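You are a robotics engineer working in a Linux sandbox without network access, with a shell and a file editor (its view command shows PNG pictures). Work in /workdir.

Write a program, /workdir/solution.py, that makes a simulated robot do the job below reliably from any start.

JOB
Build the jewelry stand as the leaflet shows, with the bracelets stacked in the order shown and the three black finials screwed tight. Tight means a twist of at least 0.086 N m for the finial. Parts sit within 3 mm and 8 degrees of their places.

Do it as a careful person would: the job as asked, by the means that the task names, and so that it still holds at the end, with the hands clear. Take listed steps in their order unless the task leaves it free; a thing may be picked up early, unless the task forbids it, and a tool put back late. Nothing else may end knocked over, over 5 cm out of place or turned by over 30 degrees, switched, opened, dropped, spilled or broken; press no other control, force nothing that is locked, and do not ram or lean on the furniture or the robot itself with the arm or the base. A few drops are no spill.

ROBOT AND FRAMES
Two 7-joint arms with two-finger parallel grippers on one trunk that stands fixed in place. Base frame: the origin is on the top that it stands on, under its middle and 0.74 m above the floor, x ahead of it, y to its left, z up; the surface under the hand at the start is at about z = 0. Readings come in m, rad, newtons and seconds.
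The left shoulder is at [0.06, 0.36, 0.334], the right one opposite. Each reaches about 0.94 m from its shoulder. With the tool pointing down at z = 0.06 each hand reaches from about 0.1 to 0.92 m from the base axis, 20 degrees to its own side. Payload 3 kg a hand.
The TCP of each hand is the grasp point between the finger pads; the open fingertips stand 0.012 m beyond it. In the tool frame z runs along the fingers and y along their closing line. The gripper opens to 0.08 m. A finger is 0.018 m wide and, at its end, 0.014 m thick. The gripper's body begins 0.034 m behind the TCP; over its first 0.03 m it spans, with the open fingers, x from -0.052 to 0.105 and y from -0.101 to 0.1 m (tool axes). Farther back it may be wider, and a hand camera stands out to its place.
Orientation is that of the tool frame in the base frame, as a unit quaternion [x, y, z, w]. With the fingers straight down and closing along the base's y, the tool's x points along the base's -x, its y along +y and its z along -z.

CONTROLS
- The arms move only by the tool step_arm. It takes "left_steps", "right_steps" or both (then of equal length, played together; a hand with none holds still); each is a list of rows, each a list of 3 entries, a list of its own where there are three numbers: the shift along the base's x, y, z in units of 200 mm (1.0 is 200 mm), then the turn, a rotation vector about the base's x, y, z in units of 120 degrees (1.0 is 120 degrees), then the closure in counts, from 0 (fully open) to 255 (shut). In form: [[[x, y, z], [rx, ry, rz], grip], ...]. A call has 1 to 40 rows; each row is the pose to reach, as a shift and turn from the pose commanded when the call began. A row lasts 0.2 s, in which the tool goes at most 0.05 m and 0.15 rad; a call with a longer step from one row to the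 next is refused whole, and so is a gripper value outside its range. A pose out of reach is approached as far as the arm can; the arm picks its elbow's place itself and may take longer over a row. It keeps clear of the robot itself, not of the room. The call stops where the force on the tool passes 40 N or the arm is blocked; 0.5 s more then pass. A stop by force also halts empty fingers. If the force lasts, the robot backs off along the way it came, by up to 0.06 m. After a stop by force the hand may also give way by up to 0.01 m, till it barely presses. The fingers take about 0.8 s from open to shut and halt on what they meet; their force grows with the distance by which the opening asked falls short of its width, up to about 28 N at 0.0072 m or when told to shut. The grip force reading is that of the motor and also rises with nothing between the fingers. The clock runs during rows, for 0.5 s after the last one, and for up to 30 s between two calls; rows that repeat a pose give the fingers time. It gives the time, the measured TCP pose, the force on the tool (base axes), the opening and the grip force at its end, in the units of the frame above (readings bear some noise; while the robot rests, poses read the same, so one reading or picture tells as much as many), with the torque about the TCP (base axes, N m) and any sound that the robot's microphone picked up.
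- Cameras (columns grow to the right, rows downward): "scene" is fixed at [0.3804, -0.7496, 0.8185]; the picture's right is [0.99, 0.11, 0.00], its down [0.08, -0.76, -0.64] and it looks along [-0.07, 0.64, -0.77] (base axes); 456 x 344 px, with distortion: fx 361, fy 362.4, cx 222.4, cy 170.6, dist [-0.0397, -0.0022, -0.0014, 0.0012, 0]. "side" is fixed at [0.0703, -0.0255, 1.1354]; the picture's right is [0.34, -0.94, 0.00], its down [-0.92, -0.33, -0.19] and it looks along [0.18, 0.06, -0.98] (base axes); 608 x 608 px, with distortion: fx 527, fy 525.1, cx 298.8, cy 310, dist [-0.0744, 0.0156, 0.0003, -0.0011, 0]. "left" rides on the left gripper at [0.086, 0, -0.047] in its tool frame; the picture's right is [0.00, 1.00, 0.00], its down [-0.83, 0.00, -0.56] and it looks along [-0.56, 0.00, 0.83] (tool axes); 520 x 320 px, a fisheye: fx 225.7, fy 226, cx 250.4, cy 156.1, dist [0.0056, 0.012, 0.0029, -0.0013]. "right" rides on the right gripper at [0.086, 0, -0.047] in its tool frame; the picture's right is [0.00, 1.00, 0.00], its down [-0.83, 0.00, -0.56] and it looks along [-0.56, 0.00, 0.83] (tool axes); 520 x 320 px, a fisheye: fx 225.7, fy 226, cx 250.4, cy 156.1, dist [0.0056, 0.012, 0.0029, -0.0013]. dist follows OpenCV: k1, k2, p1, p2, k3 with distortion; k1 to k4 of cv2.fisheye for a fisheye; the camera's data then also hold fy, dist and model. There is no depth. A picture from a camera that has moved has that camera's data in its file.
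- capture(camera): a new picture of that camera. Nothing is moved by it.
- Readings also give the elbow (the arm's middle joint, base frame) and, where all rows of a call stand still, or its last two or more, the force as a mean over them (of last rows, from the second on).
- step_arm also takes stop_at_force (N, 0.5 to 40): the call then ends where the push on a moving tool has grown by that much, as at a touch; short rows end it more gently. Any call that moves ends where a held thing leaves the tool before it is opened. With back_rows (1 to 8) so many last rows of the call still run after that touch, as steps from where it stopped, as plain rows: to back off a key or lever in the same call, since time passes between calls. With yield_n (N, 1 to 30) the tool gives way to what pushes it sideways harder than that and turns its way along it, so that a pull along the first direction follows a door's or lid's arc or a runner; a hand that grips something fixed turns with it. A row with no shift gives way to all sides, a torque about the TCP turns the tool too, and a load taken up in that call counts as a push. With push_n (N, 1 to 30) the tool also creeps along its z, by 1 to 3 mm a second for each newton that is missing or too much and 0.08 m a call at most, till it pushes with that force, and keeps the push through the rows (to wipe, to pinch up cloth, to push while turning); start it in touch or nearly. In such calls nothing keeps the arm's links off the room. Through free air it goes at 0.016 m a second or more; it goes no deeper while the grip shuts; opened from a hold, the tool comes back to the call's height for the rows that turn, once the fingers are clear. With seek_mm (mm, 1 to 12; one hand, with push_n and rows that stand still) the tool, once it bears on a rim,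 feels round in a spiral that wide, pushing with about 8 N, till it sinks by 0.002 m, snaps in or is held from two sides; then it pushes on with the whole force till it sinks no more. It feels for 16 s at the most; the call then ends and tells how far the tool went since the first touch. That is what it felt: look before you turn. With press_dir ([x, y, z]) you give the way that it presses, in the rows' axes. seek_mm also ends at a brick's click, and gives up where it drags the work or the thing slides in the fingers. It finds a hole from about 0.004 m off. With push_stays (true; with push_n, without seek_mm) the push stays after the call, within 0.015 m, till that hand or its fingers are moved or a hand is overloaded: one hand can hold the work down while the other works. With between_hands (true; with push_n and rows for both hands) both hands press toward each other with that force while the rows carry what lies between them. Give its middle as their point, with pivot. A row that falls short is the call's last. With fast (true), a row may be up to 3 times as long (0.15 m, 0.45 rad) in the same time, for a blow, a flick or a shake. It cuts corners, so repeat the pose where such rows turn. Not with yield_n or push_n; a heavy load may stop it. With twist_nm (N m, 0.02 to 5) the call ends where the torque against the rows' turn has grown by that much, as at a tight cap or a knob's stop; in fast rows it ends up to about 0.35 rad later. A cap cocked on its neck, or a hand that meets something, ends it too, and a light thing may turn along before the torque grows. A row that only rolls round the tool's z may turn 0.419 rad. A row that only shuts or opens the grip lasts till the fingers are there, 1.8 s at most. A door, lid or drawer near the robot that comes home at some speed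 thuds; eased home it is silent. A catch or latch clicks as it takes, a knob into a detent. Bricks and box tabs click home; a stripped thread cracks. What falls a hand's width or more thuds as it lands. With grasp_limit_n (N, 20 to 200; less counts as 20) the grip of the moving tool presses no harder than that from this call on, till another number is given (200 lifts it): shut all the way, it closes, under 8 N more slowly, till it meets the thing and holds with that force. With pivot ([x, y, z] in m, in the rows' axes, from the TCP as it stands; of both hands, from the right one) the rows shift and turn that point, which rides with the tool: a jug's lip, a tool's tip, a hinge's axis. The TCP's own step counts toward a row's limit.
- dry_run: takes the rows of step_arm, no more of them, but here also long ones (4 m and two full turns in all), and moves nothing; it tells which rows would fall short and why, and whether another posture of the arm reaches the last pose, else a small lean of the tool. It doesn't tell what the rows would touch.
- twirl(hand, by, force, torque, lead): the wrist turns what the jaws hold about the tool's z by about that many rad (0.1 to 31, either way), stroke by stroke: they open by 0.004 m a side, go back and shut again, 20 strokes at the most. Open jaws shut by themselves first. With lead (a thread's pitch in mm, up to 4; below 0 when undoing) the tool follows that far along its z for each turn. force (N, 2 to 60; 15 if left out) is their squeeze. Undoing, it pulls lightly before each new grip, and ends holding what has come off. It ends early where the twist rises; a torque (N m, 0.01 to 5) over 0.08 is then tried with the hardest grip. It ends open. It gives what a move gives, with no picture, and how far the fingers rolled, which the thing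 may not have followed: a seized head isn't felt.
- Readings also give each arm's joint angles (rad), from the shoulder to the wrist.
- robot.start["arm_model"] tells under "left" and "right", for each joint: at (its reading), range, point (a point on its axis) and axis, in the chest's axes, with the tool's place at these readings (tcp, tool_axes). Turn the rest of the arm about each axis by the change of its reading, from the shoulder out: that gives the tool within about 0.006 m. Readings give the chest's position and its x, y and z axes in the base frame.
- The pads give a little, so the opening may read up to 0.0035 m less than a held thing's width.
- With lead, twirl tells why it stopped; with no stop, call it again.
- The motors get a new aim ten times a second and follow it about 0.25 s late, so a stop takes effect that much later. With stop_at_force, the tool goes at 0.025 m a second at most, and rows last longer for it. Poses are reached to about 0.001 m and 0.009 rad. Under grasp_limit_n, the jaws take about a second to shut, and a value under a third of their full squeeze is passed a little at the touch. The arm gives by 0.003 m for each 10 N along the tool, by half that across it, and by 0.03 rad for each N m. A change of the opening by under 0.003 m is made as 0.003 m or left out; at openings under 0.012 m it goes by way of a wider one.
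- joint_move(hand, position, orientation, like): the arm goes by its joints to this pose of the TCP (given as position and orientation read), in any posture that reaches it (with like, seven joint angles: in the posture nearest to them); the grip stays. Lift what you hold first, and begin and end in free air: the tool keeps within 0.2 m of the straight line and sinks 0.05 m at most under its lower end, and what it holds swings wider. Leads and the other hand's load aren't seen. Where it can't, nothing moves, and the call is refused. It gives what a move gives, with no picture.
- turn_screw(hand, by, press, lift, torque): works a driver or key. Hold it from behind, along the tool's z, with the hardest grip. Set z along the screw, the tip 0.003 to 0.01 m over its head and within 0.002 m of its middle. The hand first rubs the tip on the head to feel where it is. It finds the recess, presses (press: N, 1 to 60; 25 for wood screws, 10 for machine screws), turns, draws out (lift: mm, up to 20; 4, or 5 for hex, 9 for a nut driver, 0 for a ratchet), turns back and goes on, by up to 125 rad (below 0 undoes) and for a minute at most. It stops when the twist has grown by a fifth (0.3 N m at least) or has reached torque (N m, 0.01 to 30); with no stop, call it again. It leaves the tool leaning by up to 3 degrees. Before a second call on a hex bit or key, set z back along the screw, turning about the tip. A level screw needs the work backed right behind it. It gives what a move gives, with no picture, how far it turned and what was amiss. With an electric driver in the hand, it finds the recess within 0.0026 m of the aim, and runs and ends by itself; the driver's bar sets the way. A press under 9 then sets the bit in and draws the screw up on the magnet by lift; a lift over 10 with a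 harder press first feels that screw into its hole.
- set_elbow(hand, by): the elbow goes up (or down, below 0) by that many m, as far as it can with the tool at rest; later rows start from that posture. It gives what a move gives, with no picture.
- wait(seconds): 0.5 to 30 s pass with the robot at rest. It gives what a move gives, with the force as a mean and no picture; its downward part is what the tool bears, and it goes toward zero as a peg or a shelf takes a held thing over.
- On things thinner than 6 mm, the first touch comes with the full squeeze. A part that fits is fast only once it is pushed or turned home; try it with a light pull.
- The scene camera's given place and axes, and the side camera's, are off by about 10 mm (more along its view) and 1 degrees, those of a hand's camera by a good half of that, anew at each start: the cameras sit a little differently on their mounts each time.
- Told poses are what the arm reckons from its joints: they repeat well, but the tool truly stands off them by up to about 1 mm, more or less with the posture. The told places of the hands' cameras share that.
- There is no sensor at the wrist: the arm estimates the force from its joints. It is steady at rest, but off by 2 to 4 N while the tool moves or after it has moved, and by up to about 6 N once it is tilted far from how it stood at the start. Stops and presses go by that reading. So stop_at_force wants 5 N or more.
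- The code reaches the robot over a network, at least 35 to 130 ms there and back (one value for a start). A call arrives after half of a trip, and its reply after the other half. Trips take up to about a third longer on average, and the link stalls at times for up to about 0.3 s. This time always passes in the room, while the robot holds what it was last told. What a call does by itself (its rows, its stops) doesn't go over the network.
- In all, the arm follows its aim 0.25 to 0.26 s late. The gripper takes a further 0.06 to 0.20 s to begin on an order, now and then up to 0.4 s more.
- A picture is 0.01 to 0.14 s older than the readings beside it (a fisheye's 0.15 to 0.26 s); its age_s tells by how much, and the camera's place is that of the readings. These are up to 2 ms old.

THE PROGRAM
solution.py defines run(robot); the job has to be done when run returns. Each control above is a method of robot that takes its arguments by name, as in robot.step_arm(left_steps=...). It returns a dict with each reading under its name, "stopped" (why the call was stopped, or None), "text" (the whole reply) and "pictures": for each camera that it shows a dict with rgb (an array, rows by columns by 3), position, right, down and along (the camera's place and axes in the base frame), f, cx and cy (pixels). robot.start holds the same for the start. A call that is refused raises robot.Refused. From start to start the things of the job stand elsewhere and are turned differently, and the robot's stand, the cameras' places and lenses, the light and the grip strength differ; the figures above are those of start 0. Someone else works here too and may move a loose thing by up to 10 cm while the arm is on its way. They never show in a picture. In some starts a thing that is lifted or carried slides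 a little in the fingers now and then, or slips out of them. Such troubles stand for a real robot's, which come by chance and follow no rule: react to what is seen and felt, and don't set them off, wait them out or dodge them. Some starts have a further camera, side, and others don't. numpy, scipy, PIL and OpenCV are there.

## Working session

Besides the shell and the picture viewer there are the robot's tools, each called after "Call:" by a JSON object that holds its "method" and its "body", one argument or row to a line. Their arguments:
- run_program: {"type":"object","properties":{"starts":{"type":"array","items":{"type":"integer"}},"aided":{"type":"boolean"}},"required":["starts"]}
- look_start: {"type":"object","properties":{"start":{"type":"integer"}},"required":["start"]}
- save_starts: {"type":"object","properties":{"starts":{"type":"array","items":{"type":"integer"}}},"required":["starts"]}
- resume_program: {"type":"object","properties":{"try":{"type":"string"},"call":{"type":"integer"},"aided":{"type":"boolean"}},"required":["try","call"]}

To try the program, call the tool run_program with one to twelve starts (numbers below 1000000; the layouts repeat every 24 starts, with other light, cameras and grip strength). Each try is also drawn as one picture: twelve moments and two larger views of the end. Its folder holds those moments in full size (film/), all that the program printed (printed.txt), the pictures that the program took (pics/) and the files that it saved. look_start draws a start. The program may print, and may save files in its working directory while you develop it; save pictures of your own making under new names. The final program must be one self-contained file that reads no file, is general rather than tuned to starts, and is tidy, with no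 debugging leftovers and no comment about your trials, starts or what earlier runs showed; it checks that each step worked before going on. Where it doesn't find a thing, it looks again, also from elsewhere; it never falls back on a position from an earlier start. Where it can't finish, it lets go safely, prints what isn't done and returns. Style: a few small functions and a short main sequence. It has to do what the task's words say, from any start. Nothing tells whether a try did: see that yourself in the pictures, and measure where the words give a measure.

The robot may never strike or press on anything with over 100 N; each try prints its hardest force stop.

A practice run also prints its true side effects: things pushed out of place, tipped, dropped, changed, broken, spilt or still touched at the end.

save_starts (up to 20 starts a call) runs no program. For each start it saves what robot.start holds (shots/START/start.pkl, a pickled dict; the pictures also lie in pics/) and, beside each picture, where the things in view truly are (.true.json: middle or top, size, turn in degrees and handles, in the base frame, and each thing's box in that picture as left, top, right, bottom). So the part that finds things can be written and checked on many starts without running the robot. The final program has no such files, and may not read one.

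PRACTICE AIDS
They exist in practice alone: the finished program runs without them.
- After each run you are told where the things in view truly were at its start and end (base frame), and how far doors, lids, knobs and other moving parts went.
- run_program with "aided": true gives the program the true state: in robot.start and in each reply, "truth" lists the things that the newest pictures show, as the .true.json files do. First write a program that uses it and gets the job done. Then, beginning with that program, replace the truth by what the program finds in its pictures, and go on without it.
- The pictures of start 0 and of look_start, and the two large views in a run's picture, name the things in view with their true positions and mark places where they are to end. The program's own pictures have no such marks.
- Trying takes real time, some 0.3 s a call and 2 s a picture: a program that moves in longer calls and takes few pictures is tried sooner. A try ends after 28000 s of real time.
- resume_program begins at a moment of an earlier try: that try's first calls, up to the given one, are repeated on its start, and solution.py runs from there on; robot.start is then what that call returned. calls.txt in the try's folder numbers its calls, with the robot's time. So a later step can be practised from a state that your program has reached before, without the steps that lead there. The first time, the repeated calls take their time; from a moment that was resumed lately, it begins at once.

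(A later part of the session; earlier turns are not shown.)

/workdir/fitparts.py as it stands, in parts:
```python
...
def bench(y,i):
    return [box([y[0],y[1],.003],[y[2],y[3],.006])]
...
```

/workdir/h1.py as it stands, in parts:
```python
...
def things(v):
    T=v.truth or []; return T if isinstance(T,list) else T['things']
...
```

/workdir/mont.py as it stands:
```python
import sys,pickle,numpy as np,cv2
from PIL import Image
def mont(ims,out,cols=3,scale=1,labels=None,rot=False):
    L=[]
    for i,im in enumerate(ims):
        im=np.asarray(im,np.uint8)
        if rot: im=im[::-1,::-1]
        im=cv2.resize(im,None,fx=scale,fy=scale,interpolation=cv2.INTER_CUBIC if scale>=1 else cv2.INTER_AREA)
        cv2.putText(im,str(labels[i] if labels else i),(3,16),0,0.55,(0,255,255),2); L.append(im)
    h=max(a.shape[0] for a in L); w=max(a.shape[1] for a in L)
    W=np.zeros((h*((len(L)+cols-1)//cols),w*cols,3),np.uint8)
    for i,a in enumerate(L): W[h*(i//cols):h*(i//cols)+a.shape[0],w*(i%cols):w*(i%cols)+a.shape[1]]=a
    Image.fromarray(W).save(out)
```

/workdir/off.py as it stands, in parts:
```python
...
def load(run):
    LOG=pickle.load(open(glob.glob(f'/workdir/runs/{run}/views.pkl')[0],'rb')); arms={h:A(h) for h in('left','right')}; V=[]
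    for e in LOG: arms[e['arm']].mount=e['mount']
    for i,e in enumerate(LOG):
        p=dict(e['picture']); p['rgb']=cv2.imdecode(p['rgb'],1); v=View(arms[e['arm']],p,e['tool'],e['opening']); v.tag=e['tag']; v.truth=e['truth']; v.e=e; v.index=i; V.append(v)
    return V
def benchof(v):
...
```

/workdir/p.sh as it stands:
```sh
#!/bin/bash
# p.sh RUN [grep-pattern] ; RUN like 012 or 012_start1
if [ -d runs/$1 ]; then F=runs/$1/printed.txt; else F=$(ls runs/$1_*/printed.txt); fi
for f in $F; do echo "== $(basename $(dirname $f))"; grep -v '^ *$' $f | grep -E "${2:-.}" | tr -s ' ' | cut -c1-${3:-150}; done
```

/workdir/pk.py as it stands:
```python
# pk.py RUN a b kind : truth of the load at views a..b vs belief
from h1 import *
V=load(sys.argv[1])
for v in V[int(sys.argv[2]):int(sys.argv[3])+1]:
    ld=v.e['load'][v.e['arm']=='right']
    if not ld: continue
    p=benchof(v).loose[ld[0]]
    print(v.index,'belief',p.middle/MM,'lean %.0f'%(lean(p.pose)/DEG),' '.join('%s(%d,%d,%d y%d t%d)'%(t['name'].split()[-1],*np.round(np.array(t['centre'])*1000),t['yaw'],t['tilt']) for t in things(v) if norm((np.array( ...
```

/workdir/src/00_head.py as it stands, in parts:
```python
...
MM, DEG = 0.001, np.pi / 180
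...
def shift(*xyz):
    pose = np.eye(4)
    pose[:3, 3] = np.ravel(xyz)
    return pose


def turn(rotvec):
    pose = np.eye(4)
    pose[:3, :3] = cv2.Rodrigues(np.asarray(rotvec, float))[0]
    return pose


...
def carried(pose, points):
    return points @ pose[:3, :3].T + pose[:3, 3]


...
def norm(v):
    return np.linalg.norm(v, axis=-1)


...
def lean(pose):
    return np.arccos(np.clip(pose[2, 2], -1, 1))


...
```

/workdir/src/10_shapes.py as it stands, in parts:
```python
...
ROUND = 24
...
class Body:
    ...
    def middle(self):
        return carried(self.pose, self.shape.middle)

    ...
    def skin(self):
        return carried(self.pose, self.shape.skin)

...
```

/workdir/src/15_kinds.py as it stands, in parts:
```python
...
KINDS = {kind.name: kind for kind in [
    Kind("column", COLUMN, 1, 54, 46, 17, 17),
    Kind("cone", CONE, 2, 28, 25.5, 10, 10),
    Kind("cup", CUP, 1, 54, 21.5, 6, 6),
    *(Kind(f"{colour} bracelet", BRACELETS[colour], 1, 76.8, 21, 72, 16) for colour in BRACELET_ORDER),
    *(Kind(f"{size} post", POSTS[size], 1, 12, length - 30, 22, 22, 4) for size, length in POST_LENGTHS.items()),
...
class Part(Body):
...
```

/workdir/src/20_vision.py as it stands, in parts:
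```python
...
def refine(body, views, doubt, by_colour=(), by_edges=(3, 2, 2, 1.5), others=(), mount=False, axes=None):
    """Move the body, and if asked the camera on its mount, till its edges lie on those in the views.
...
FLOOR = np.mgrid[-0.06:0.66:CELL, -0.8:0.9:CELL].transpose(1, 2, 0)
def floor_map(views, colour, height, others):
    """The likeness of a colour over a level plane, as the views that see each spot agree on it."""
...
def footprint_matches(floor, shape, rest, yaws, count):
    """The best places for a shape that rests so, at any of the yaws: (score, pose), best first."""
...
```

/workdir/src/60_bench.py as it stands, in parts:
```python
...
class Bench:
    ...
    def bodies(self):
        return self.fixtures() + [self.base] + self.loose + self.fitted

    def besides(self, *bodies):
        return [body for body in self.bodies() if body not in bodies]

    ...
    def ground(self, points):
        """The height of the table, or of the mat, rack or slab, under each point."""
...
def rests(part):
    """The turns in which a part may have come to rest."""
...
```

Call:
{"method": "run_program", "body": {
  "starts": [1,5,8,12,13,14,17,19],
  "aided": true
}}

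```text
start 1: the program ran to its end; ended at 1115 s after 758 calls; force stops 0; side effects: none; picture: runs/023_start1/film.png
truly, at the start (base frame, m): marble base middle [0.346, -0.05, 0.026], turned -90.0 degrees; bracelet column middle [0.46, -0.202, 0.042], turned 9.0 degrees; resin bracelet middle [0.211, -0.428, 0.012], turned -135.0 degrees; resin bracelet middle [0.237, -0.282, 0.014], turned -153.0 degrees; resin bracelet middle [0.357, -0.411, 0.014], turned -35.0 degrees; ring cone middle [0.479, 0.069, 0.035], turned -19.0 degrees; ring cone middle [0.374, -0.254, 0.035], turned 10.0 degrees; earring cup middle [0.464, -0.125, 0.015], turned -90.0 degrees; tall brass post middle [0.441, 0.205, 0.111], turned -90.0 degrees; necklace bar middle [0.466, 0.353, 0.015], turned -100.0 degrees; medium brass post middle [0.441, 0.26, 0.091], turned -90.0 degrees; necklace bar middle [0.187, 0.342, 0.009], turned 81.0 degrees; short brass post middle [0.441, 0.15, 0.071], turned -90.0 degrees; necklace bar middle [0.198, 0.007, 0.012], turned -108.0 degrees; finial middle [0.257, 0.198, 0.018], turned 93.0 degrees; finial middle [0.332, 0.395, 0.012], turned 177.0 degrees
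truly, at the end (base frame, m): marble base middle [0.346, -0.05, 0.026], turned -90.0 degrees; bracelet column middle [0.32, 0.038, 0.06], turned -80.0 degrees; resin bracelet middle [0.321, 0.038, 0.032], turned 59.0 degrees; resin bracelet middle [0.324, -0.062, 0.057], turned -103.0 degrees; resin bracelet middle [0.357, -0.411, 0.014], turned -35.0 degrees; ring cone middle [0.315, -0.083, 0.054], turned 25.0 degrees; ring cone middle [0.315, -0.042, 0.055], turned 26.0 degrees; earring cup middle [0.318, -0.149, 0.027], turned -139.0 degrees; tall brass post middle [0.441, 0.205, 0.111], turned -90.0 degrees; necklace bar middle [0.466, 0.353, 0.015], turned -100.0 degrees; medium brass post middle [0.441, 0.26, 0.091], turned -90.0 degrees; necklace bar middle [0.187, 0.342, 0.009], turned 81.0 degrees; short brass post middle [0.441, 0.15, 0.071], turned -90.0 degrees; necklace bar middle [0.198, 0.007, 0.012], turned -107.0 degrees; finial middle [0.257, 0.198, 0.018], turned 93.0 degrees; finial middle [0.332, 0.395, 0.012], turned 177.0 degrees

start 5: the program ran to its end; ended at 898 s after 616 calls; force stops 1, the hardest at 45 N; side effects: none; picture: runs/023_start5/film.png
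truly, at the start (base frame, m): marble base middle [0.346, -0.05, 0.026], turned -90.0 degrees; bracelet column middle [0.467, -0.212, 0.042], turned 108.0 degrees; resin bracelet middle [0.225, -0.391, 0.014], turned -36.0 degrees; resin bracelet middle [0.224, -0.259, 0.014], turned -53.0 degrees; resin bracelet middle [0.354, -0.347, 0.014], turned -90.0 degrees; ring cone middle [0.454, -0.04, 0.035], turned -145.0 degrees; ring cone middle [0.308, -0.224, 0.035], turned 98.0 degrees; earring cup middle [0.464, -0.125, 0.015], turned -90.0 degrees; tall brass post middle [0.441, 0.205, 0.111], turned -90.0 degrees; necklace bar middle [0.226, 0.231, 0.019], turned -160.0 degrees; medium brass post middle [0.441, 0.26, 0.091], turned -90.0 degrees; necklace bar middle [0.196, 0.114, 0.012], turned -73.0 degrees; short brass post middle [0.441, 0.15, 0.071], turned -90.0 degrees; necklace bar middle [0.245, 0.322, 0.015], turned -125.0 degrees; finial middle [0.328, 0.363, 0.012], turned -161.0 degrees; finial middle [0.401, 0.207, 0.018], turned 66.0 degrees
truly, at the end (base frame, m): marble base middle [0.346, -0.05, 0.026], turned -90.0 degrees; bracelet column middle [0.32, 0.038, 0.06], turned 45.0 degrees; resin bracelet middle [0.32, 0.038, 0.032], turned -143.0 degrees; resin bracelet middle [0.32, 0.038, 0.048], turned -10.0 degrees; resin bracelet middle [0.32, 0.038, 0.064], turned -44.0 degrees; ring cone middle [0.314, -0.038, 0.053], turned -106.0 degrees; ring cone middle [0.314, -0.086, 0.053], turned 55.0 degrees; earring cup middle [0.318, -0.149, 0.027], turned -138.0 degrees; tall brass post middle [0.441, 0.205, 0.111], turned -90.0 degrees; necklace bar middle [0.226, 0.231, 0.019], turned -160.0 degrees; medium brass post middle [0.441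, 0.26, 0.091], turned -90.0 degrees; necklace bar middle [0.196, 0.114, 0.012], turned -73.0 degrees; short brass post middle [0.441, 0.15, 0.071], turned -90.0 degrees; necklace bar middle [0.245, 0.322, 0.015], turned -125.0 degrees; finial middle [0.328, 0.363, 0.012], turned -161.0 degrees; finial middle [0.401, 0.207, 0.018], turned 66.0 degrees

start 8: the program ran to its end; ended at 898 s after 613 calls; force stops 0; side effects: none; picture: runs/023_start8/film.png
truly, at the start (base frame, m): marble base middle [0.268, 0.204, 0.026], turned -102.0 degrees; bracelet column middle [0.402, -0.01, 0.042], turned 86.0 degrees; resin bracelet middle [0.081, -0.159, 0.008], turned 117.0 degrees; resin bracelet middle [0.205, -0.012, 0.014], turned -171.0 degrees; resin bracelet middle [0.283, -0.119, 0.014], turned -21.0 degrees; ring cone middle [0.416, 0.354, 0.035], turned 109.0 degrees; ring cone middle [0.396, 0.246, 0.035], turned -72.0 degrees; earring cup middle [0.416, 0.172, 0.015], turned 169.0 degrees; tall brass post middle [0.391, 0.455, 0.111], turned -90.0 degrees; necklace bar middle [0.445, 0.573, 0.015], turned -92.0 degrees; medium brass post middle [0.391, 0.51, 0.091], turned -90.0 degrees; necklace bar middle [0.267, 0.571, 0.015], turned 174.0 degrees; short brass post middle [0.391, 0.4, 0.071], turned -90.0 degrees; necklace bar middle [0.155, 0.49, 0.014], turned 25.0 degrees; finial middle [0.26, 0.642, 0.012], turned -116.0 degrees; finial middle [0.44, 0.487, 0.018], turned -3.0 degrees
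truly, at the end (base frame, m): marble base middle [0.268, 0.204, 0.026], turned -102.0 degrees; bracelet column middle [0.298, 0.3, 0.06], turned 179.0 degrees; resin bracelet middle [0.081, -0.159, 0.008], turned 117.0 degrees; resin bracelet middle [0.205, -0.012, 0.014], turned -171.0 degrees; resin bracelet middle [0.283, -0.119, 0.014], turned -21.0 degrees; ring cone middle [0.239, 0.223, 0.053], turned -127.0 degrees; ring cone middle [0.229, 0.175, 0.053], turned -130.0 degrees; earring cup middle [0.22, 0.114, 0.027], turned -97.0 degrees; tall brass post middle [0.391, 0.455, 0.111], turned -90.0 degrees; necklace bar middle [0.445, 0.573, 0.015], turned -92.0 degrees; medium brass post middle [0.391, 0.51, 0.091], turned -90.0 degrees; necklace bar middle [0.267, 0.571, 0.015], turned 174.0 degrees; short brass post middle [0.391, 0.4, 0.071], turned -90.0 degrees; necklace bar middle [0.155, 0.49, 0.014], turned 25.0 degrees; finial middle [0.26, 0.642, 0.012], turned -116.0 degrees; finial middle [0.44, 0.487, 0.018], turned -3.0 degrees

start 12: the program ran to its end; ended at 1607 s after 1045 calls; force stops 0; side effects: none; picture: runs/023_start12/film.png
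truly, at the start (base frame, m): marble base middle [0.346, -0.05, 0.026], turned -90.0 degrees; bracelet column middle [0.469, -0.248, 0.042], turned 75.0 degrees; resin bracelet middle [0.189, -0.339, 0.012], turned 79.0 degrees; resin bracelet middle [0.286, -0.265, 0.014], turned -90.0 degrees; resin bracelet middle [0.283, -0.478, 0.011], turned 77.0 degrees; ring cone middle [0.466, 0.05, 0.035], turned -90.0 degrees; ring cone middle [0.359, 0.122, 0.035], turned 151.0 degrees; earring cup middle [0.464, -0.125, 0.015], turned -90.0 degrees; tall brass post middle [0.441, 0.205, 0.111], turned -90.0 degrees; necklace bar middle [0.207, -0.014, 0.013], turned -98.0 degrees; medium brass post middle [0.441, 0.26, 0.091], turned -90.0 degrees; necklace bar middle [0.354, 0.224, 0.023], turned -55.0 degrees; short brass post middle [0.441, 0.15, 0.071], turned -90.0 degrees; necklace bar middle [0.469, 0.347, 0.015], turned -64.0 degrees; finial middle [0.21, 0.099, 0.016], turned -46.0 degrees; finial middle [0.378, 0.389, 0.012], turned 131.0 degrees
truly, at the end (base frame, m): marble base middle [0.346, -0.05, 0.026], turned -90.0 degrees; bracelet column middle [0.32, 0.038, 0.06], turned 165.0 degrees; resin bracelet middle [0.189, -0.339, 0.012], turned 79.0 degrees; resin bracelet middle [0.286, -0.265, 0.014], turned -90.0 degrees; resin bracelet middle [0.283, -0.478, 0.011], turned 77.0 degrees; ring cone middle [0.314, -0.086, 0.053], turned -15.0 degrees; ring cone middle [0.314, -0.038, 0.053], turned -162.0 degrees; earring cup middle [0.319, -0.147, 0.027], turned -58.0 degrees; tall brass post middle [0.394, 0.04, 0.129], turned -180.0 degrees; necklace bar middle [0.394, -0.05, 0.183], turned 91.0 degrees; medium brass post middle [0.394, -0.05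, 0.109], turned -180.0 degrees; necklace bar middle [0.394, -0.14, 0.143], turned 90.0 degrees; short brass post middle [0.394, -0.14, 0.089], turned -90.0 degrees; necklace bar middle [0.403, 0.324, 0.015], turned 180.0 degrees; finial middle [0.21, 0.099, 0.016], turned -46.0 degrees; finial middle [0.378, 0.389, 0.012], turned 131.0 degrees

start 13: the program ran to its end; ended at 1137 s after 865 calls; force stops 0; side effects: jew post1 is still touched; picture: runs/023_start13/film.png
truly, at the start (base frame, m): marble base middle [0.346, 0.05, 0.026], turned -90.0 degrees; bracelet column middle [0.467, -0.128, 0.042], turned -109.0 degrees; resin bracelet middle [0.126, -0.152, 0.008], turned -31.0 degrees; resin bracelet middle [0.25, -0.304, 0.014], turned -105.0 degrees; resin bracelet middle [0.455, -0.346, 0.014], turned -79.0 degrees; ring cone middle [0.48, 0.17, 0.035], turned -17.0 degrees; ring cone middle [0.458, 0.041, 0.035], turned 127.0 degrees; earring cup middle [0.464, -0.025, 0.015], turned -90.0 degrees; tall brass post middle [0.441, 0.305, 0.111], turned -90.0 degrees; necklace bar middle [0.235, 0.316, 0.019], turned -58.0 degrees; medium brass post middle [0.441, 0.36, 0.091], turned -90.0 degrees; necklace bar middle [0.306, 0.29, 0.023], turned -90.0 degrees; short brass post middle [0.441, 0.25, 0.071], turned -90.0 degrees; necklace bar middle [0.379, 0.317, 0.022], turned 130.0 degrees; finial middle [0.398, 0.483, 0.012], turned -86.0 degrees; finial middle [0.317, 0.447, 0.018], turned -126.0 degrees
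truly, at the end (base frame, m): marble base middle [0.346, 0.05, 0.026], turned -90.0 degrees; bracelet column middle [0.32, 0.138, 0.06], turned -29.0 degrees; resin bracelet middle [0.126, -0.152, 0.008], turned -31.0 degrees; resin bracelet middle [0.25, -0.304, 0.014], turned -105.0 degrees; resin bracelet middle [0.455, -0.346, 0.014], turned -78.0 degrees; ring cone middle [0.314, 0.014, 0.053], turned -57.0 degrees; ring cone middle [0.314, 0.062, 0.053], turned 114.0 degrees; earring cup middle [0.319, -0.047, 0.027], turned -59.0 degrees; tall brass post middle [0.394, 0.14, 0.129], turned 90.0 degrees; necklace bar middle [0.235, 0.316, 0.019], turned -58.0 degrees; medium brass post middle [0.414, 0.054, 0.149], turned -178.0 degrees; necklace bar middle [0.306, 0.29, 0.023], turned -90.0 degrees; short brass post middle [0.441, 0.25, 0.071], turned -90.0 degrees; necklace bar middle [0.38, 0.317, 0.022], turned 132.0 degrees; finial middle [0.398, 0.483, 0.012], turned -86.0 degrees; finial middle [0.317, 0.447, 0.018], turned -126.0 degrees

start 14: the program ran to its end; ended at 1680 s after 1022 calls; force stops 0; side effects: none; picture: runs/023_start14/film.png
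truly, at the start (base frame, m): marble base middle [0.346, 0.05, 0.026], turned -90.0 degrees; bracelet column middle [0.4, -0.145, 0.042], turned -62.0 degrees; resin bracelet middle [0.172, -0.223, 0.008], turned 98.0 degrees; resin bracelet middle [0.286, -0.165, 0.014], turned -90.0 degrees; resin bracelet middle [0.481, -0.257, 0.014], turned -108.0 degrees; ring cone middle [0.466, 0.15, 0.035], turned -90.0 degrees; ring cone middle [0.471, 0.069, 0.035], turned -91.0 degrees; earring cup middle [0.464, -0.025, 0.015], turned -90.0 degrees; tall brass post middle [0.441, 0.305, 0.111], turned -90.0 degrees; necklace bar middle [0.216, 0.283, 0.017], turned 62.0 degrees; medium brass post middle [0.441, 0.36, 0.091], turned -90.0 degrees; necklace bar middle [0.306, 0.29, 0.023], turned -90.0 degrees; short brass post middle [0.441, 0.25, 0.071], turned -90.0 degrees; necklace bar middle [0.502, 0.395, 0.014], turned 65.0 degrees; finial middle [0.226, 0.12, 0.018], turned -107.0 degrees; finial middle [0.339, 0.504, 0.012], turned 37.0 degrees
truly, at the end (base frame, m): marble base middle [0.346, 0.05, 0.026], turned -90.0 degrees; bracelet column middle [0.32, 0.138, 0.06], turned 52.0 degrees; resin bracelet middle [0.172, -0.223, 0.008], turned 98.0 degrees; resin bracelet middle [0.286, -0.165, 0.014], turned -90.0 degrees; resin bracelet middle [0.481, -0.257, 0.014], turned -108.0 degrees; ring cone middle [0.314, 0.062, 0.053], turned -106.0 degrees; ring cone middle [0.314, 0.014, 0.053], turned -167.0 degrees; earring cup middle [0.318, -0.047, 0.027], turned -30.0 degrees; tall brass post middle [0.394, 0.14, 0.129], turned 89.0 degrees; necklace bar middle [0.394, 0.05, 0.183], turned 89.0 degrees; medium brass post middle [0.394, 0.05, 0.109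], turned 180.0 degrees; necklace bar middle [0.394, -0.04, 0.143], turned 85.0 degrees; short brass post middle [0.394, -0.04, 0.089], turned 177.0 degrees; necklace bar middle [0.395, 0.139, 0.223], turned -91.0 degrees; finial middle [0.226, 0.12, 0.018], turned -107.0 degrees; finial middle [0.394, -0.04, 0.155], turned -84.0 degrees

start 17: the program ran to its end; ended at 1048 s after 676 calls; force stops 0; side effects: none; picture: runs/023_start17/film.png
truly, at the start (base frame, m): marble base middle [0.346, 0.05, 0.026], turned -90.0 degrees; bracelet column middle [0.365, -0.172, 0.042], turned 36.0 degrees; resin bracelet middle [0.286, -0.28, 0.014], turned -90.0 degrees; resin bracelet middle [0.217, -0.176, 0.014], turned 71.0 degrees; resin bracelet middle [0.481, -0.31, 0.014], turned 81.0 degrees; ring cone middle [0.476, 0.113, 0.035], turned -104.0 degrees; ring cone middle [0.466, 0.054, 0.035], turned -142.0 degrees; earring cup middle [0.464, -0.025, 0.015], turned -90.0 degrees; tall brass post middle [0.441, 0.305, 0.111], turned -90.0 degrees; necklace bar middle [0.229, 0.235, 0.015], turned -2.0 degrees; medium brass post middle [0.441, 0.36, 0.091], turned -90.0 degrees; necklace bar middle [0.258, 0.47, 0.013], turned 156.0 degrees; short brass post middle [0.441, 0.25, 0.071], turned -90.0 degrees; necklace bar middle [0.38, 0.361, 0.02], turned -116.0 degrees; finial middle [0.199, 0.333, 0.012], turned -15.0 degrees; finial middle [0.243, 0.081, 0.018], turned 111.0 degrees
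truly, at the end (base frame, m): marble base middle [0.346, 0.05, 0.026], turned -90.0 degrees; bracelet column middle [0.32, 0.138, 0.06], turned 153.0 degrees; resin bracelet middle [0.286, -0.28, 0.014], turned -90.0 degrees; resin bracelet middle [0.217, -0.176, 0.014], turned 71.0 degrees; resin bracelet middle [0.481, -0.31, 0.014], turned 81.0 degrees; ring cone middle [0.314, 0.014, 0.053], turned -178.0 degrees; ring cone middle [0.314, 0.062, 0.053], turned 144.0 degrees; earring cup middle [0.319, -0.048, 0.027], turned -45.0 degrees; tall brass post middle [0.394, 0.14, 0.129], turned 90.0 degrees; necklace bar middle [0.394, 0.14, 0.223], turned -89.0 degrees; medium brass post middle [0.394, 0.05, 0.109], turned -180.0 degrees; necklace bar middle [0.395, 0.051, 0.183], turned -90.0 degrees; short brass post middle [0.394, -0.04, 0.089], turned 178.0 degrees; necklace bar middle [0.394, -0.04, 0.143], turned -97.0 degrees; finial middle [0.199, 0.333, 0.012], turned -15.0 degrees; finial middle [0.243, 0.081, 0.018], turned 111.0 degrees

start 19: the program ran to its end; ended at 1339 s after 796 calls; force stops 0; side effects: none; picture: runs/023_start19/film.png
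truly, at the start (base frame, m): marble base middle [0.346, 0.0, 0.026], turned -90.0 degrees; bracelet column middle [0.469, -0.179, 0.042], turned -96.0 degrees; resin bracelet middle [0.191, -0.349, 0.012], turned 74.0 degrees; resin bracelet middle [0.12, -0.217, 0.008], turned -65.0 degrees; resin bracelet middle [0.486, -0.298, 0.014], turned -5.0 degrees; ring cone middle [0.455, 0.093, 0.035], turned 158.0 degrees; ring cone middle [0.466, 0.03, 0.035], turned -90.0 degrees; earring cup middle [0.466, -0.047, 0.015], turned 9.0 degrees; tall brass post middle [0.441, 0.255, 0.111], turned -90.0 degrees; necklace bar middle [0.23, 0.212, 0.015], turned -135.0 degrees; medium brass post middle [0.441, 0.31, 0.091], turned -90.0 degrees; necklace bar middle [0.28, 0.434, 0.009], turned 179.0 degrees; short brass post middle [0.441, 0.2, 0.071], turned -90.0 degrees; necklace bar middle [0.356, 0.24, 0.023], turned -90.0 degrees; finial middle [0.199, 0.334, 0.012], turned -52.0 degrees; finial middle [0.313, 0.302, 0.018], turned 174.0 degrees
truly, at the end (base frame, m): marble base middle [0.346, 0.0, 0.026], turned -90.0 degrees; bracelet column middle [0.321, 0.088, 0.06], turned -10.0 degrees; resin bracelet middle [0.191, -0.349, 0.012], turned 74.0 degrees; resin bracelet middle [0.12, -0.217, 0.008], turned -65.0 degrees; resin bracelet middle [0.486, -0.298, 0.014], turned -5.0 degrees; ring cone middle [0.314, 0.012, 0.053], turned 131.0 degrees; ring cone middle [0.314, -0.036, 0.053], turned 166.0 degrees; earring cup middle [0.318, -0.098, 0.027], turned 23.0 degrees; tall brass post middle [0.394, 0.09, 0.129], turned -90.0 degrees; necklace bar middle [0.395, 0.0, 0.183], turned 90.0 degrees; medium brass post middle [0.394, 0.0, 0.109], turned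 180.0 degrees; necklace bar middle [0.394, -0.09, 0.143], turned 82.0 degrees; short brass post middle [0.394, -0.09, 0.089], turned 177.0 degrees; necklace bar middle [0.394, 0.089, 0.223], turned -90.0 degrees; finial middle [0.199, 0.334, 0.012], turned -52.0 degrees; finial middle [0.313, 0.302, 0.018], turned 174.0 degrees
```

```bash
cd /workdir; ./p.sh 023 'Trying|Not done|DONE|>>>|Error|Trouble' 110 | sed 's/Trying again: the //' | uniq -c | tr -s ' ' | head -90
```

```text
 1 == 023_start1
 1 >>> DROP cone [ 373.72 -211.78 89.85] v22
 1 cone slipped out of the fingers.
 1 >>> DROP column [ 434.18 -123.5 97.05] v39
 1 column slipped out of the fingers.
 1 Trying again: no cup is in sight and within reach.
 1 >>> DROP cup [ 409.98 -110.59 100.85] v69
 1 cup slipped out of the fingers.
 1 Trying again: no cup is in sight and within reach.
 3 cup is not where it was.
 1 >>> DROP yellow bracelet [320.9 -62.48 135.74] v133
 1 yellow bracelet slipped out of the fingers.
 10 Trying again: no yellow bracelet is in sight and within reach.
 1 raise Trouble(f"the {seats[0].kind.name} could not be fitted")
 1 <run_path>.Trouble: the yellow bracelet could not be fitted
 1 == 023_start12
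 1 >>> DROP tall post [441.86 205.71 164.83] v50
 1 tall post slipped out of the fingers.
 1 >>> DROP bar [530.78 348.4 191.89] v83
 2 bar slipped out of the fingers.
 1 raise Trouble(f"the {seats[0].kind.name} could not be fitted")
 1 <run_path>.Trouble: the bar could not be fitted
 1 == 023_start13
 1 >>> DROP medium post [464.1 359.31 163.57] v57
 1 medium post slipped out of the fingers.
 10 seat of the medium post is not where it was.
 1 raise Trouble(f"the {seats[0].kind.name} could not be fitted")
 1 <run_path>.Trouble: the medium post could not be fitted
 1 == 023_start14
 1 >>> DROP short post [476.95 240.14 152.34] v64
 1 short post slipped out of the fingers.
 1 >>> DROP bar [471.54 541.23 52.85] v85
 1 bar slipped out of the fingers.
 1 bar has moved.
 1 left arm cannot get there.
 1 >>> DROP finial [387.32 496.12 58.76] v181
 1 finial slipped out of the fingers.
 1 DONE
 1 == 023_start17
 1 >>> DROP tall post [483.04 299.19 200.6 ] v50
 1 tall post slipped out of the fingers.
 1 >>> DROP bar [379.33 362.23 75. ] v83
 1 bar slipped out of the fingers.
 1 >>> DROP finial [465.35 526.81 134.9 ] v136
 1 finial slipped out of the fingers.
 1 DONE
 1 == 023_start19
 1 >>> DROP bar [421.49 214.65 125. ] v75
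 1 bar slipped out of the fingers.
 1 bar is not where it was.
 1 >>> DROP finial [541.76 373. 188.3 ] v138
 1 finial slipped out of the fingers.
 1 DONE
 1 == 023_start5
 1 >>> DROP cone [368.57 -32.8 90.62] v22
 1 cone slipped out of the fingers.
 1 >>> DROP column [401.18 -49.97 135.8 ] v39
 1 column slipped out of the fingers.
 1 >>> DROP cup [ 420.87 -126.06 92.44] v49
 1 cup slipped out of the fingers.
 1 fingers met something on their way down to the cone.
 2 cone has moved.
 1 >>> DROP red bracelet [ 401.61 -302.73 56.77] v117
 1 red bracelet slipped out of the fingers.
 1 DONE
 1 == 023_start8
 1 >>> DROP cone [262.77 224.61 91.52] v22
 1 cone slipped out of the fingers.
 1 >>> DROP column [312.62 251.26 105.72] v39
 1 >>> still held 0.0504
 1 column slipped out of the fingers.
 1 >>> DROP cup [415.04 171.07 124.93] v50
 1 cup slipped out of the fingers.
 13 Trying again: no column is in sight and within reach.
 1 raise Trouble(f"the {seats[0].kind.name} could not be fitted")
 1 <run_path>.Trouble: the column could not be fitted
```

```bash
cd /workdir && grep -v '^ *$' runs/023_start12/printed.txt | tr -s ' ' | sed -n '/DROP bar/,$p' | grep -v -E "carrier|stock|base gain|File|\^\^" | cut -c1-120 | head -90
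```

```text
>>> DROP bar [530.78 348.4 191.89] v83
Trying again: the bar slipped out of the fingers.
bar left [531.09 348.5 15.46]
 settle v89 fit 0.43 lean 7.5 off flat 9.5 [526.43 345.9 16.8 ]
 hover v93 sure 0.15 pitch 0
 gripped [ 0.17 0.43 0.07 -0.06 -0.25 -0.08] [ 0.7 -0.7 0.9] 0.0177 False
 set down [403.82 324.87 22.81] lean 7 6.703162657544157
bar left [403.82 324.87 15. ]
 settle v96 fit 0.48 lean 1.9 off flat 9.4 [403.51 325.29 23.58]
 hover v100 sure 0.24 pitch 0
 gripped [ 0.54 0.08 -0.28 0.11 0. -0.05] [ 0.7 -0.1 1.2] 0.0177 False
 set down [403.98 324.68 23.37] lean 2 7.879156439896985
bar left [403.98 324.68 15. ]
 settle v103 fit 0.48 lean 1.6 off flat 9.0 [404.28 325.02 23.62]
 hover v107 sure 0.24 pitch -0
 gripped [ 0.04 -0.02 -0.02 -0.11 -0. 0.23] [1.6 0. 0.9] 0.0177 False
 set down [453.43 475.91 17.72] lean 2 8.378629754339244
bar left [453.43 475.91 9. ]
 settle v110 fit 0.45 lean 3.9 off flat 9.1 [453.76 476.07 17.41]
 hover v114 sure 0.23 pitch -0
 gripped [-0.04 -0.62 0.48 -0.02 -0.36 -0.29] [1.8 0.2 0.7] 0.0177 False
 set down [404.41 325.45 23.41] lean 4 7.811622214442274
bar left [404.41 325.45 15. ]
 settle v117 fit 0.46 lean 2.4 off flat 9.5 [403.76 324.92 23.65]
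 hover v121 sure 0.22 pitch -0
 gripped [ 0.29 0.02 0.24 -0.11 -0.11 -0.04] [-0.5 -0.3 1.8] 0.0177 False
 set down [403.69 324.97 23.45] lean 2 8.063969144269548
bar left [403.69 324.97 15. ]
 settle v124 fit 0.47 lean 2.4 off flat 9.4 [403.6 324.61 23.52]
 hover v128 sure 0.24 pitch -0
 gripped [-0.15 0.73 0.58 0.11 0. -0.01] [0.9 0.2 1.1] 0.0177 False
 set down [403.79 325.25 23.22] lean 2 7.7406546124577575
bar left [403.79 325.25 15. ]
 settle v131 fit 0.49 lean 1.8 off flat 8.9 [403.7 325.29 23.53]
 hover v135 sure 0.26 pitch -0
 gripped [ 0.01 -0.21 0.07 0. -0.23 0.02] [0.8 1.3 0.2] 0.0177 False
 set down [403.89 325.01 23.83] lean 2 8.276034996006848
bar left [403.89 325.01 15. ]
 settle v138 fit 0.43 lean 3.2 off flat 9.8 [403.62 324.68 23.65]
 hover v142 sure 0.28 pitch -0
 gripped [-0.45 0.1 0.04 -0.11 -0.11 0.01] [0.6 1.3 1.1] 0.0177 False
Trying again: the bar slipped out of the fingers.
bar left [352.6 226.72 21.48]
 settle v149 fit 0.56 lean 0.8 off flat 0.6 [353.94 224.54 23.46]
 hover v153 sure 0.29 pitch 0
 gripped [-0.03 -0.42 0. -0.21 -0.15 -0.01] [1.3 0.4 1. ] 0.0177 True
 peck left -1.9 [-0.1 1.1 5.2] [ 0. -0.11 -1.9 -0.29 -0.09 -0.23]
 seated v157 sure 0.19 [-0.21 -0.41 0.05 0.12 -0.06 -0.05] bar(394,-140,143 y90 t0)
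bar right [206.34 -14.77 12.36]
 settle v158 fit 0.57 lean 20.2 off flat 6.2 [206.07 -14.42 13.65]
 hover v162 sure 0.33 pitch -0
 gripped [ 0.3 1.33 2. 0.19 -0.17 0.16] [1.5 2. 6.1] 0.0175 False
 set down [ 408.57 -374.55 16.8 ] lean 20 -0.7754827314204251
bar right [ 408.57 -374.55 15. ]
 settle v165 fit 0.62 lean 0.2 off flat 1.3 [ 410.25 -375.84 16.05]
 hover v169 sure 0.41 pitch -0
 gripped [-0.01 0.72 -0.4 -0.11 0.12 -0.3 ] [ 1.5 0.1 -0.6] 0.0177 True
 peck left -1.8 [ 1.3 -1. 4. ] [-0.25 0.22 -1.83 0.18 -0.09 0.42]
 seated v173 sure 0.27 [-0.23 -1. 0.27 -0.3 -0.12 0.85] bar(394,-50,183 y91 t0)
bar left [404.1 325.11 16.37]
 settle v174 fit 0.48 lean 1.4 off flat 9.2 [403.97 324.85 23.4 ]
 hover v178 sure 0.21 pitch 0
 gripped [ 0.08 0.46 -0.2 -0.11 -0.12 -0.06] [0.5 1.2 2. ] 0.0177 False
 set down [403.79 324.88 23.4 ] lean 1 8.109814918379941
bar left [403.79 324.88 15. ]
 settle v181 fit 0.46 lean 1.7 off flat 9.4 [403.51 324.43 24.11]
 hover v185 sure 0.18 pitch -0
 gripped [ 0.41 0.65 -0.11 0.12 -0.23 -0.13] [-0.3 2.9 -0.9] 0.0177 False
 set down [403.62 325.12 24.41] lean 2 8.877745810115366
bar left [403.62 325.12 15. ]
 settle v188 fit 0.47 lean 2.1 off flat 9.2 [403.01 324.61 23.78]
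 hover v192 sure 0.24 pitch 0
 gripped [ 0.31 0.25 -0.28 -0.11 -0. 0.29] [0.9 1. 1.7] 0.0177 False
 set down [403.2 325.64 23.88] lean 2 8.493080509590346
bar left [403.2 325.64 15. ]
 settle v195 fit 0.44 lean 13.3 off flat 11.3 [402.87 325.66 23.81]
 hover v199 sure 0.10 pitch -0
 gripped [ 0.34 -0.08 0.78 -0. 0.23 -0.17] [1.2 1. 1.2] 0.0177 False
 set down [452.91 475.64 17.81] lean 13 6.965895418853591
bar left [452.91 475.64 9. ]
 settle v202 fit 0.46 lean 1.3 off flat 9.0 [452.76 476.18 17.55]
 hover v206 sure 0.22 pitch -0
 gripped [-0.28 0.3 0.55 -0.16 -0.28 0.11] [ 2.4 -0.6 2.1] 0.0177 False
 set down [403.65 324.23 23.45] lean 1 7.870098828321137
bar left [403.65 324.23 15. ]
 settle v209 fit 0.45 lean 2.8 off flat 9.7 [403.53 324.38 23.4 ]
 hover v213 sure 0.25 pitch 0
 gripped [-0.06 -0.06 0.1 -0. 0.34 0.16] [2.2 1. 0.8] 0.0177 False
 set down [404.26 324.78 23.1 ] lean 3 7.617423899704899
bar left [404.26 324.78 15. ]
```

```bash
cd /workdir && cat s1.py; cat > s4.py <<'E'
# s4.py RUN kind v... : all rests of settle
from off import *
V=load(sys.argv[1])
for i in map(int,sys.argv[3:]):
    b=benchof(V[i]); c=carried(V[i].eye,.2*Z); part=min([p for p in b.loose if sys.argv[2] in p.kind.name],key=lambda p:norm(p.middle-c)); views=V[i:i+(4 if part.kind.small else 2)]; others=b.besides(part); o=[]
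    for rest in rests(part):
        body = Body(part.shape, shift(part.middle) @ rest @ shift(-part.shape.middle))
        refine(body, views, [10, 10, 6, 2, 2, 6], (12, 7), (), others)
        fit = refine(body, views, [5, 5, 5, 12, 12, 8], (4, 3), (2, 2, 1.5), others)
        o.append('%.2f l%d s%.1f|'%(fit,lean(body.pose)/DEG,np.percentile(b.ground(body.skin) - body.skin[:, 2], 98)/MM))
    print(i,*sorted(o)[::-1][:6])
E
python3 s4.py 023_start12 bar 89 96 110 124 195
```

```text
# settle evaluation on logged inspections
from h1 import *
def inspections(run):
    V=load(run); L=open(f'runs/{run}/printed.txt').read().split('\n'); name=None
    for l in L:
        m=re.match(r'([a-z ]+) (left|right) \[(.*)\]',l)
        if m and m[1] in KINDS: name=m[1]; at=np.array(m[3].split(),float)*MM
        m=re.match(r'\s+settle v(\d+)',l)
        if m:
            i=int(m[1]); vs=V[i:i+(4 if name in('bar','finial') else 2)]; b=benchof(vs[0])
            part=min((p for p in b.loose if p.kind.name==name),key=lambda p:norm(p.middle-at))
            yield i,b,part,vs,truth_near(vs[0],part)
if __name__=='__main__':
  for run in sys.argv[2:]:
    for i,bench,part,views,t in inspections(run):
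        if not re.search(sys.argv[1],part.kind.name): continue
        fits, others = [], bench.besides(part)
        for rest in rests(part):
            body = Body(part.shape, shift(part.middle) @ rest @ shift(-part.shape.middle))
            refine(body, views, [10, 10, 6, 2, 2, 6], (12, 7), (), others)
            fit = refine(body, views, [5, 5, 5, 12, 12, 8], (4, 3), (2, 2, 1.5), others)
            sunk = np.percentile(bench.ground(body.skin) - body.skin[:, 2], 98) - 2 * MM
            fits.append((fit - 30 * max(0, sunk) - 0.02 * lean(body.pose), body.pose))
        fit, part.pose = max(fits, key=lambda f: f[0])
        flat = Body(part.shape, bench.upright(part)); z=flat.pose[2,3]
        ff=refine(flat, views, [3, 3, 1,.01,.01, 3], (), (3,2, 1.5), others)
        sk=flat.skin; wide=sk+2*MM*unit((sk-flat.middle)*[1,1,0]); un=np.ptp(bench.ground(wide))>0
        if t is None or t['tilt']>0 or ff<fit-.03 or lean(part.pose)>6*DEG: print(run,i,part.kind.name[:6],'true',t and t['tilt'],'lean %.0f fit %.2f flat %.2f dz %.1f'%(lean(part.pose)/DEG,fit,ff,(flat.pose[2,3]-z)/MM),'uneven'*int(un))
89 0.48 l173 s-0.7| 0.43 l7 s-6.8| 0.42 l7 s-7.5| 0.40 l9 s-8.6| 0.37 l99 s-5.8| 0.37 l95 s-3.1|
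96 0.51 l178 s-0.6| 0.48 l1 s-8.1| 0.42 l18 s-8.0| 0.37 l105 s-6.2| 0.33 l87 s-5.0| 0.27 l56 s-6.3|
110 0.50 l176 s-0.4| 0.45 l3 s-7.9| 0.44 l4 s-7.9| 0.37 l85 s-4.8| 0.36 l94 s-4.9| 0.28 l28 s-6.6|
124 0.50 l178 s-0.6| 0.47 l2 s-8.0| 0.41 l19 s-8.1| 0.35 l88 s-4.9| 0.34 l90 s-4.7| 0.26 l51 s-5.3|
195 0.45 l165 s-1.4| 0.44 l13 s-7.9| 0.40 l18 s-8.4| 0.37 l106 s-6.4| 0.31 l73 s-5.8| 0.26 l49 s-5.8|
```

```bash
cd /workdir && f(){ grep -v '^ *$' runs/$1/printed.txt | tr -s ' ' | sed -n "/$2/,\$p" | grep -v -E "base gain|File|\^\^" | cut -c1-$4 | head -$3; echo; }; f 023_start13 "DROP med" 16 120; f 023_start5 "DROP cone" 75 150 | grep -v -E "carrier|hold v" | sed -E 's/tall [0-9.]+ medi.*fini [0-9.]+//' ; python3 pk.py 023_start13 57 75
```

```text
>>> DROP medium post [464.1 359.31 163.57] v57
Trying again: the medium post slipped out of the fingers.
 stock medi 0.20 shor 0.66 red 0.73 yell 0.67 teal 0.65 bar 0.65 bar 0.70 bar 0.52 fini 0.47 fini 0.40 fini 0.57
medium post left [410.27 358.76 30.22]
 settle v63 fit 0.56 lean 88.4 off flat 165.3 [403.44 359.25 33.54]
 hover v65 sure 0.09 pitch -13
 gripped [-0.06 -0.55 -0.29 -0.05 0.43 0.34] [0.4 1. 1.6] 0.0115 True
 hold v66 fit 0.58 alt 0.61 w 11.5 [-0.66 -0.81 4.12 -0.07 -0.43 -0.35] SLID
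 hold v67 fit 0.56 alt 0.49 w 11.5 [-2.25 0.16 -0.46 -0. 0.47 -0.05] 
 carrier fit 0.00 [ 0. 0. -0.] v67
Trying again: the seat of the medium post is not where it was.
 !! refused left [ 0.77 0.93 0.37 1.48 -0.85 2.55 -3.46] [-0.46 -0.8 0. 2.3 0. 1.5 0. ] [-0.12 -0.82 -0.2 2.3 -0.17 1.52
 stock shor 0.62 red 0.72 yell 0.60 teal 0.67 bar 0.76 bar 0.75 bar 0.61 fini 0.51 fini 0.18 fini 0.51 medi 0.60
 hold v75 fit 0.54 alt 0.47 w 11.5 [-2.5 0.56 -0.54 0.03 0.53 0.1 ] 
 carrier fit 0.00 [ 0. 0. -0.] v75
Trying again: the seat of the medium post is not where it was.

>>> DROP cone [368.57 -32.8 90.62] v22
Trying again: the cone slipped out of the fingers.
 stock 
cone right [ 308.65 -223.65 35.69]
 settle v28 fit 0.92 lean 0.0 off flat 1.0 [ 308.08 -223.49 35.97]
 hover v30 sure 0.73 pitch 12
 gripped [ 0.31 -0.02 0. 0.06 -0.34 -0.38] [-1.7 -0.9 2.8] 0.0268 True
 peck left 0.4 [2.4 2. 1.7] [ 0.14 0.23 0.45 -0.07 0.05 -0.02]
 seated v34 sure 0.74 [-0.01 0.32 0.39 -0.27 0.34 0.58] cone(314,-86,53 y55 t0)
column right [ 468.18 -212.02 40.91]
 settle v35 fit 0.86 lean 0.1 off flat 1.0 [ 467.08 -211.51 42.98]
 hover v37 sure 0.24 pitch -0
 gripped [-0.39 -0.2 -0.3 0.24 0.08 0.04] [-0.4 -1. 4. ] 0.053 True
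>>> DROP column [401.18 -49.97 135.8 ] v39
Trying again: the column slipped out of the fingers.
 stock 
cup right [ 464.5 -124.55 15.12]
 settle v45 fit 0.83 lean 0.0 off flat 1.3 [ 463.77 -124.35 16.26]
 hover v47 sure 0.45 pitch 0
 gripped [-0.01 -0.04 0.6 0. 0. -0.37] [-1.3 0.3 3.1] 0.053 True
>>> DROP cup [ 420.87 -126.06 92.44] v49
Trying again: the cup slipped out of the fingers.
 stock 
cone right [368.47 -32.3 35.05]
 settle v55 fit 0.36 lean 99.4 off flat 63.9 [367.9 -32.71 30.9 ]
 hover v57 sure 0.11 pitch -12
Trying again: the fingers met something on their way down to the cone.
 stock  colu 0.60 cup 0.8
column right [448.86 -53.89 46.46]
 settle v64 fit 0.73 lean 90.5 off flat 76.5 [459.84 -44.62 33.75]
 hover v66 sure 0.42 pitch 12
 gripped [-0.04 0.02 0.25 -0.08 0.05 0.09] [ 1.1 -2. 3.7] 0.053 False
 set down [ 407.29 -248.99 51.1 ] lean 50 1.1981041691948302
column right [ 407.29 -248.99 51.1 ]
 settle v69 fit 0.58 lean 94.1 off flat 83.3 [ 388.49 -231.54 35.59]
 hover v71 sure 0.09 pitch -22
 gripped [ 0.11 0.44 -0.19 -0.29 -0.01 0.01] [ 2.1 -0.4 3.6] 0.0533 False
 set down [ 384.19 -574.3 44.94] lean 27 0.5463328810427354
column right [ 384.19 -574.3 36. ]
 settle v74 fit 0.92 lean 0.1 off flat 0.7 [ 398.52 -571.91 36.66]
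 hover v76 sure 0.27 pitch 0
 gripped [-0.13 0.13 0. -0.35 -0.22 -0.11] [ 0.3 -0.2 3.6] 0.0535 True
 peck left 1.2 [1.3 1.1 2.4] [-0.19 -0.15 1.19 -0.08 0.18 0.06]
 seated v80 sure 0.50 [-0.13 -0.25 0.61 0.01 0.01 0.57] column(320,38,60 y45 t0)
cup right [ 475.1 -117.53 13.93]
 settle v81 fit 0.64 lean 1.1 off flat 0.7 [ 474.1 -117.17 14.84]
 hover v83 sure 0.28 pitch -0
 gripped [-0.16 0.46 0.2 -0.23 -0.12 0.03] [-0.1 0.2 1.8] 0.0533 True
 peck left 0.0 [ 0.1 -0.8 1.9] [-0.14 -0.55 0.04 -0. 0.05 0.41]
 seated v87 sure 0.25 [-0.16 -0.73 -0.13 -0.2 0.13 -0.16] cup(318,-149,27 y-138 t180)
cone left [367.9 -32.71 30.9 ]
 settle v88 fit 0.37 lean 97.4 off flat 61.0 [360.39 -27.88 32.54]
 hover v90 sure 0.03 pitch -22
Trying again: the cone has moved.
 stock 
cone right [360.39 -27.88 32.54]
 settle v97 fit 0.41 lean 93.0 off flat 54.8 [358.23 -21.29 37.54]

66 belief [403.5 363.3  89.2] lean 89 post(402,364,86 y-89 t90)
67 belief [374.1  49.4 149.4] lean 0 post(374,49,149 y-178 t1)
68 belief [413.4  51.5 149.6] lean 0 post(414,51,150 y-178 t1)
71 belief [279.4 151.3 270.5] lean 132 post(278,151,273 y90 t133)
72 belief [279.6 451.1 270.8] lean 132 post(278,451,273 y90 t133)
73 belief [354.  333.1 331. ] lean 113 post(352,334,332 y73 t114)
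74 belief [397.  293.9 344.5] lean 125 post(395,293,346 y107 t126)
75 belief [373.8  49.6 149. ] lean 0 post(374,49,147 y-178 t1)
```

```bash
cd /workdir && cat > f3.py <<'E'
# f3.py RUN kind v : find_lying candidates on look_around views v..v+5
from h1 import *
V=load(sys.argv[1]); kind=KINDS[sys.argv[2]]; ims=[]
for i in map(int,sys.argv[3:]):
    views=V[i:i+6]; bench=benchof(views[0]); print('had',[p.middle/MM for p in bench.loose if p.kind is kind]); bench.loose=[p for p in bench.loose if p.kind is not kind]
    print({(t['name'],*t['centre'],t['tilt']) for v in views for t in things(v) if kind.name.split()[-1] in t['name'].split()[-1]})
    others = bench.bodies(); rest = turn(np.pi / 2 * Y * (kind.turns == 4))
    floor = floor_map(views, kind.shape.colour, min(0.02, np.ptp(carried(rest, kind.shape.skin)[:, 2]) / 2 + 0.003), others)
    floor *= (abs(FLOOR - bench.mat.middle[:2] + [0.04, 0]) < [0.33, 0.6]).all(-1) & (FLOOR[..., 0] > 0.07)
    for score, pose in footprint_matches(floor, kind.shape, rest, [0] if kind.turns == ROUND else np.arange(24) * 7.5 * DEG, 4):
        part = Part(kind, shift(0, 0, bench.ground(carried(pose, kind.shape.middle))) @ pose); m=part.middle
        c=refine(part, views, [5, 5, 4, 3, 3, 5], (5, 3, 2), (), others); e=refine(part, views, [3] * 6, (), (2, 1.5, 1), others)
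        print('  %.2f %.2f %.2f'%(score,c,e),m/MM,part.middle/MM)
    mont([v.picture['rgb'] for v in views],'/tmp/a.png',3,.85)
E
python3 f3.py 023_start8 column 70 76;  grep -v '^ *$' runs/023_start8/printed.txt | tr -s ' ' | sed -n "/DROP column/,\$p" | grep -v -E "base gain|carrier|hold" | sed -E 's/tall [0-9.]+ medi [0-9.]+ shor [0-9.]+//;s/red .*fini [0-9.]+//' | cut -c1-100 | head -34
```

```text
had []
{('bracelet column', 0.298, 0.3, 0.06, 0)}
  0.01 0.02 0.19 [286. 344.  42.] [284.2 342.2  42.1]
  0.01 0.00 0.17 [322. 356.  42.] [320.3 357.8  42.6]
  0.01 0.01 0.22 [326.  214.   59.6] [323.4 214.3  59.2]
  0.01 0.00 0.14 [362. 208.  42.] [361.9 207.9  40.7]
had []
{('bracelet column', 0.298, 0.3, 0.06, 0)}
  0.37 0.00 0.41 [330. 374.  42.] [330.3 374.   42.2]
  0.23 0.00 0.37 [342. 410.  42.] [342.5 409.3  41.2]
  0.21 0.03 0.30 [356. 446.  42.] [355.2 445.7  41.4]
  0.17 0.00 0.16 [266. 360.  42.] [264.9 360.1  42.1]
>>> DROP column [312.62 251.26 105.72] v39
>>> still held 0.0504
Trying again: the column slipped out of the fingers.
 stock  colu 0.20 cone 0.70 cup 0.76 
cup left [416.03 171.84 14.84]
 settle v46 fit 0.81 lean 0.1 off flat 0.8 [415.09 172.32 15.72]
 hover v48 sure 0.59 pitch 12
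 gripped [ 0.38 0.28 0.2 -0.01 -0.07 -0.09] [-1.1 -0.4 1.4] 0.0526 True
>>> DROP cup [415.04 171.07 124.93] v50
Trying again: the cup slipped out of the fingers.
 stock  cone 0.63 cup 0.78 
cone left [416.02 353.86 35.06]
 settle v56 fit 0.83 lean 0.7 off flat 0.7 [415.28 353.96 35.4 ]
 hover v58 sure 0.61 pitch 42
 gripped [ 0.38 -0.29 -0.49 0.29 -0.28 0.04] [0.1 2.2 3.3] 0.0194 True
 !! refused left [ 1.83 0.38 -1.17 2.99 0.75 -0.38 -1.85] [ 0.73 -0.26 0.4 2.33 1. 0.44 1.03] [ 1.63
 set down [ 407.42 -150.76 35.09] lean 0 -0.07282052277463036
cone right [ 407.42 -150.76 35. ]
 settle v61 fit 0.93 lean 0.2 off flat 0.5 [ 407.59 -151.49 35.43]
 hover v63 sure 0.72 pitch 0
 gripped [-0.01 0.06 0.5 0.02 -0.16 0.03] [-0.9 -1. 1.2] 0.0263 True
 peck left 0.6 [-0.2 1.2 -0.5] [-0.31 0.26 0.61 -0.03 0.31 0.07]
 seated v67 sure 0.67 [ 0.08 0.62 0.32 -0.32 -0.47 -0.41] cone(239,223,53 y-127 t0)
Trying again: no column is in sight and within reach.
 stock  cup 0.77 
cup left [414.54 171.47 15.04]
 settle v74 fit 0.80 lean 0.4 off flat 0.9 [413.69 172. 15.74]
 hover v76 sure 0.63 pitch -12
 gripped [ 0.28 -0.47 -0.2 -0.18 0.29 0.03] [-1.1 0.7 2.3] 0.0533 True
 !! refused left [ 1.2 0.19 -0.71 2.79 -0.39 0.06 1.14] [ 1.33 -0.25 -0.36 2.92 -0.23 0.66 -3.22] [ 
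 peck left 0.8 [-0.9 0.7 1.1] [ 0.04 -0.27 0.83 0.02 0.06 0.01]
 seated v80 sure 0.51 [ 0.13 0.08 0.65 0.31 -0.09 -0.11] cup(220,114,27 y-97 t0)
Trying again: no column is in sight and within reach.
 stock  
```

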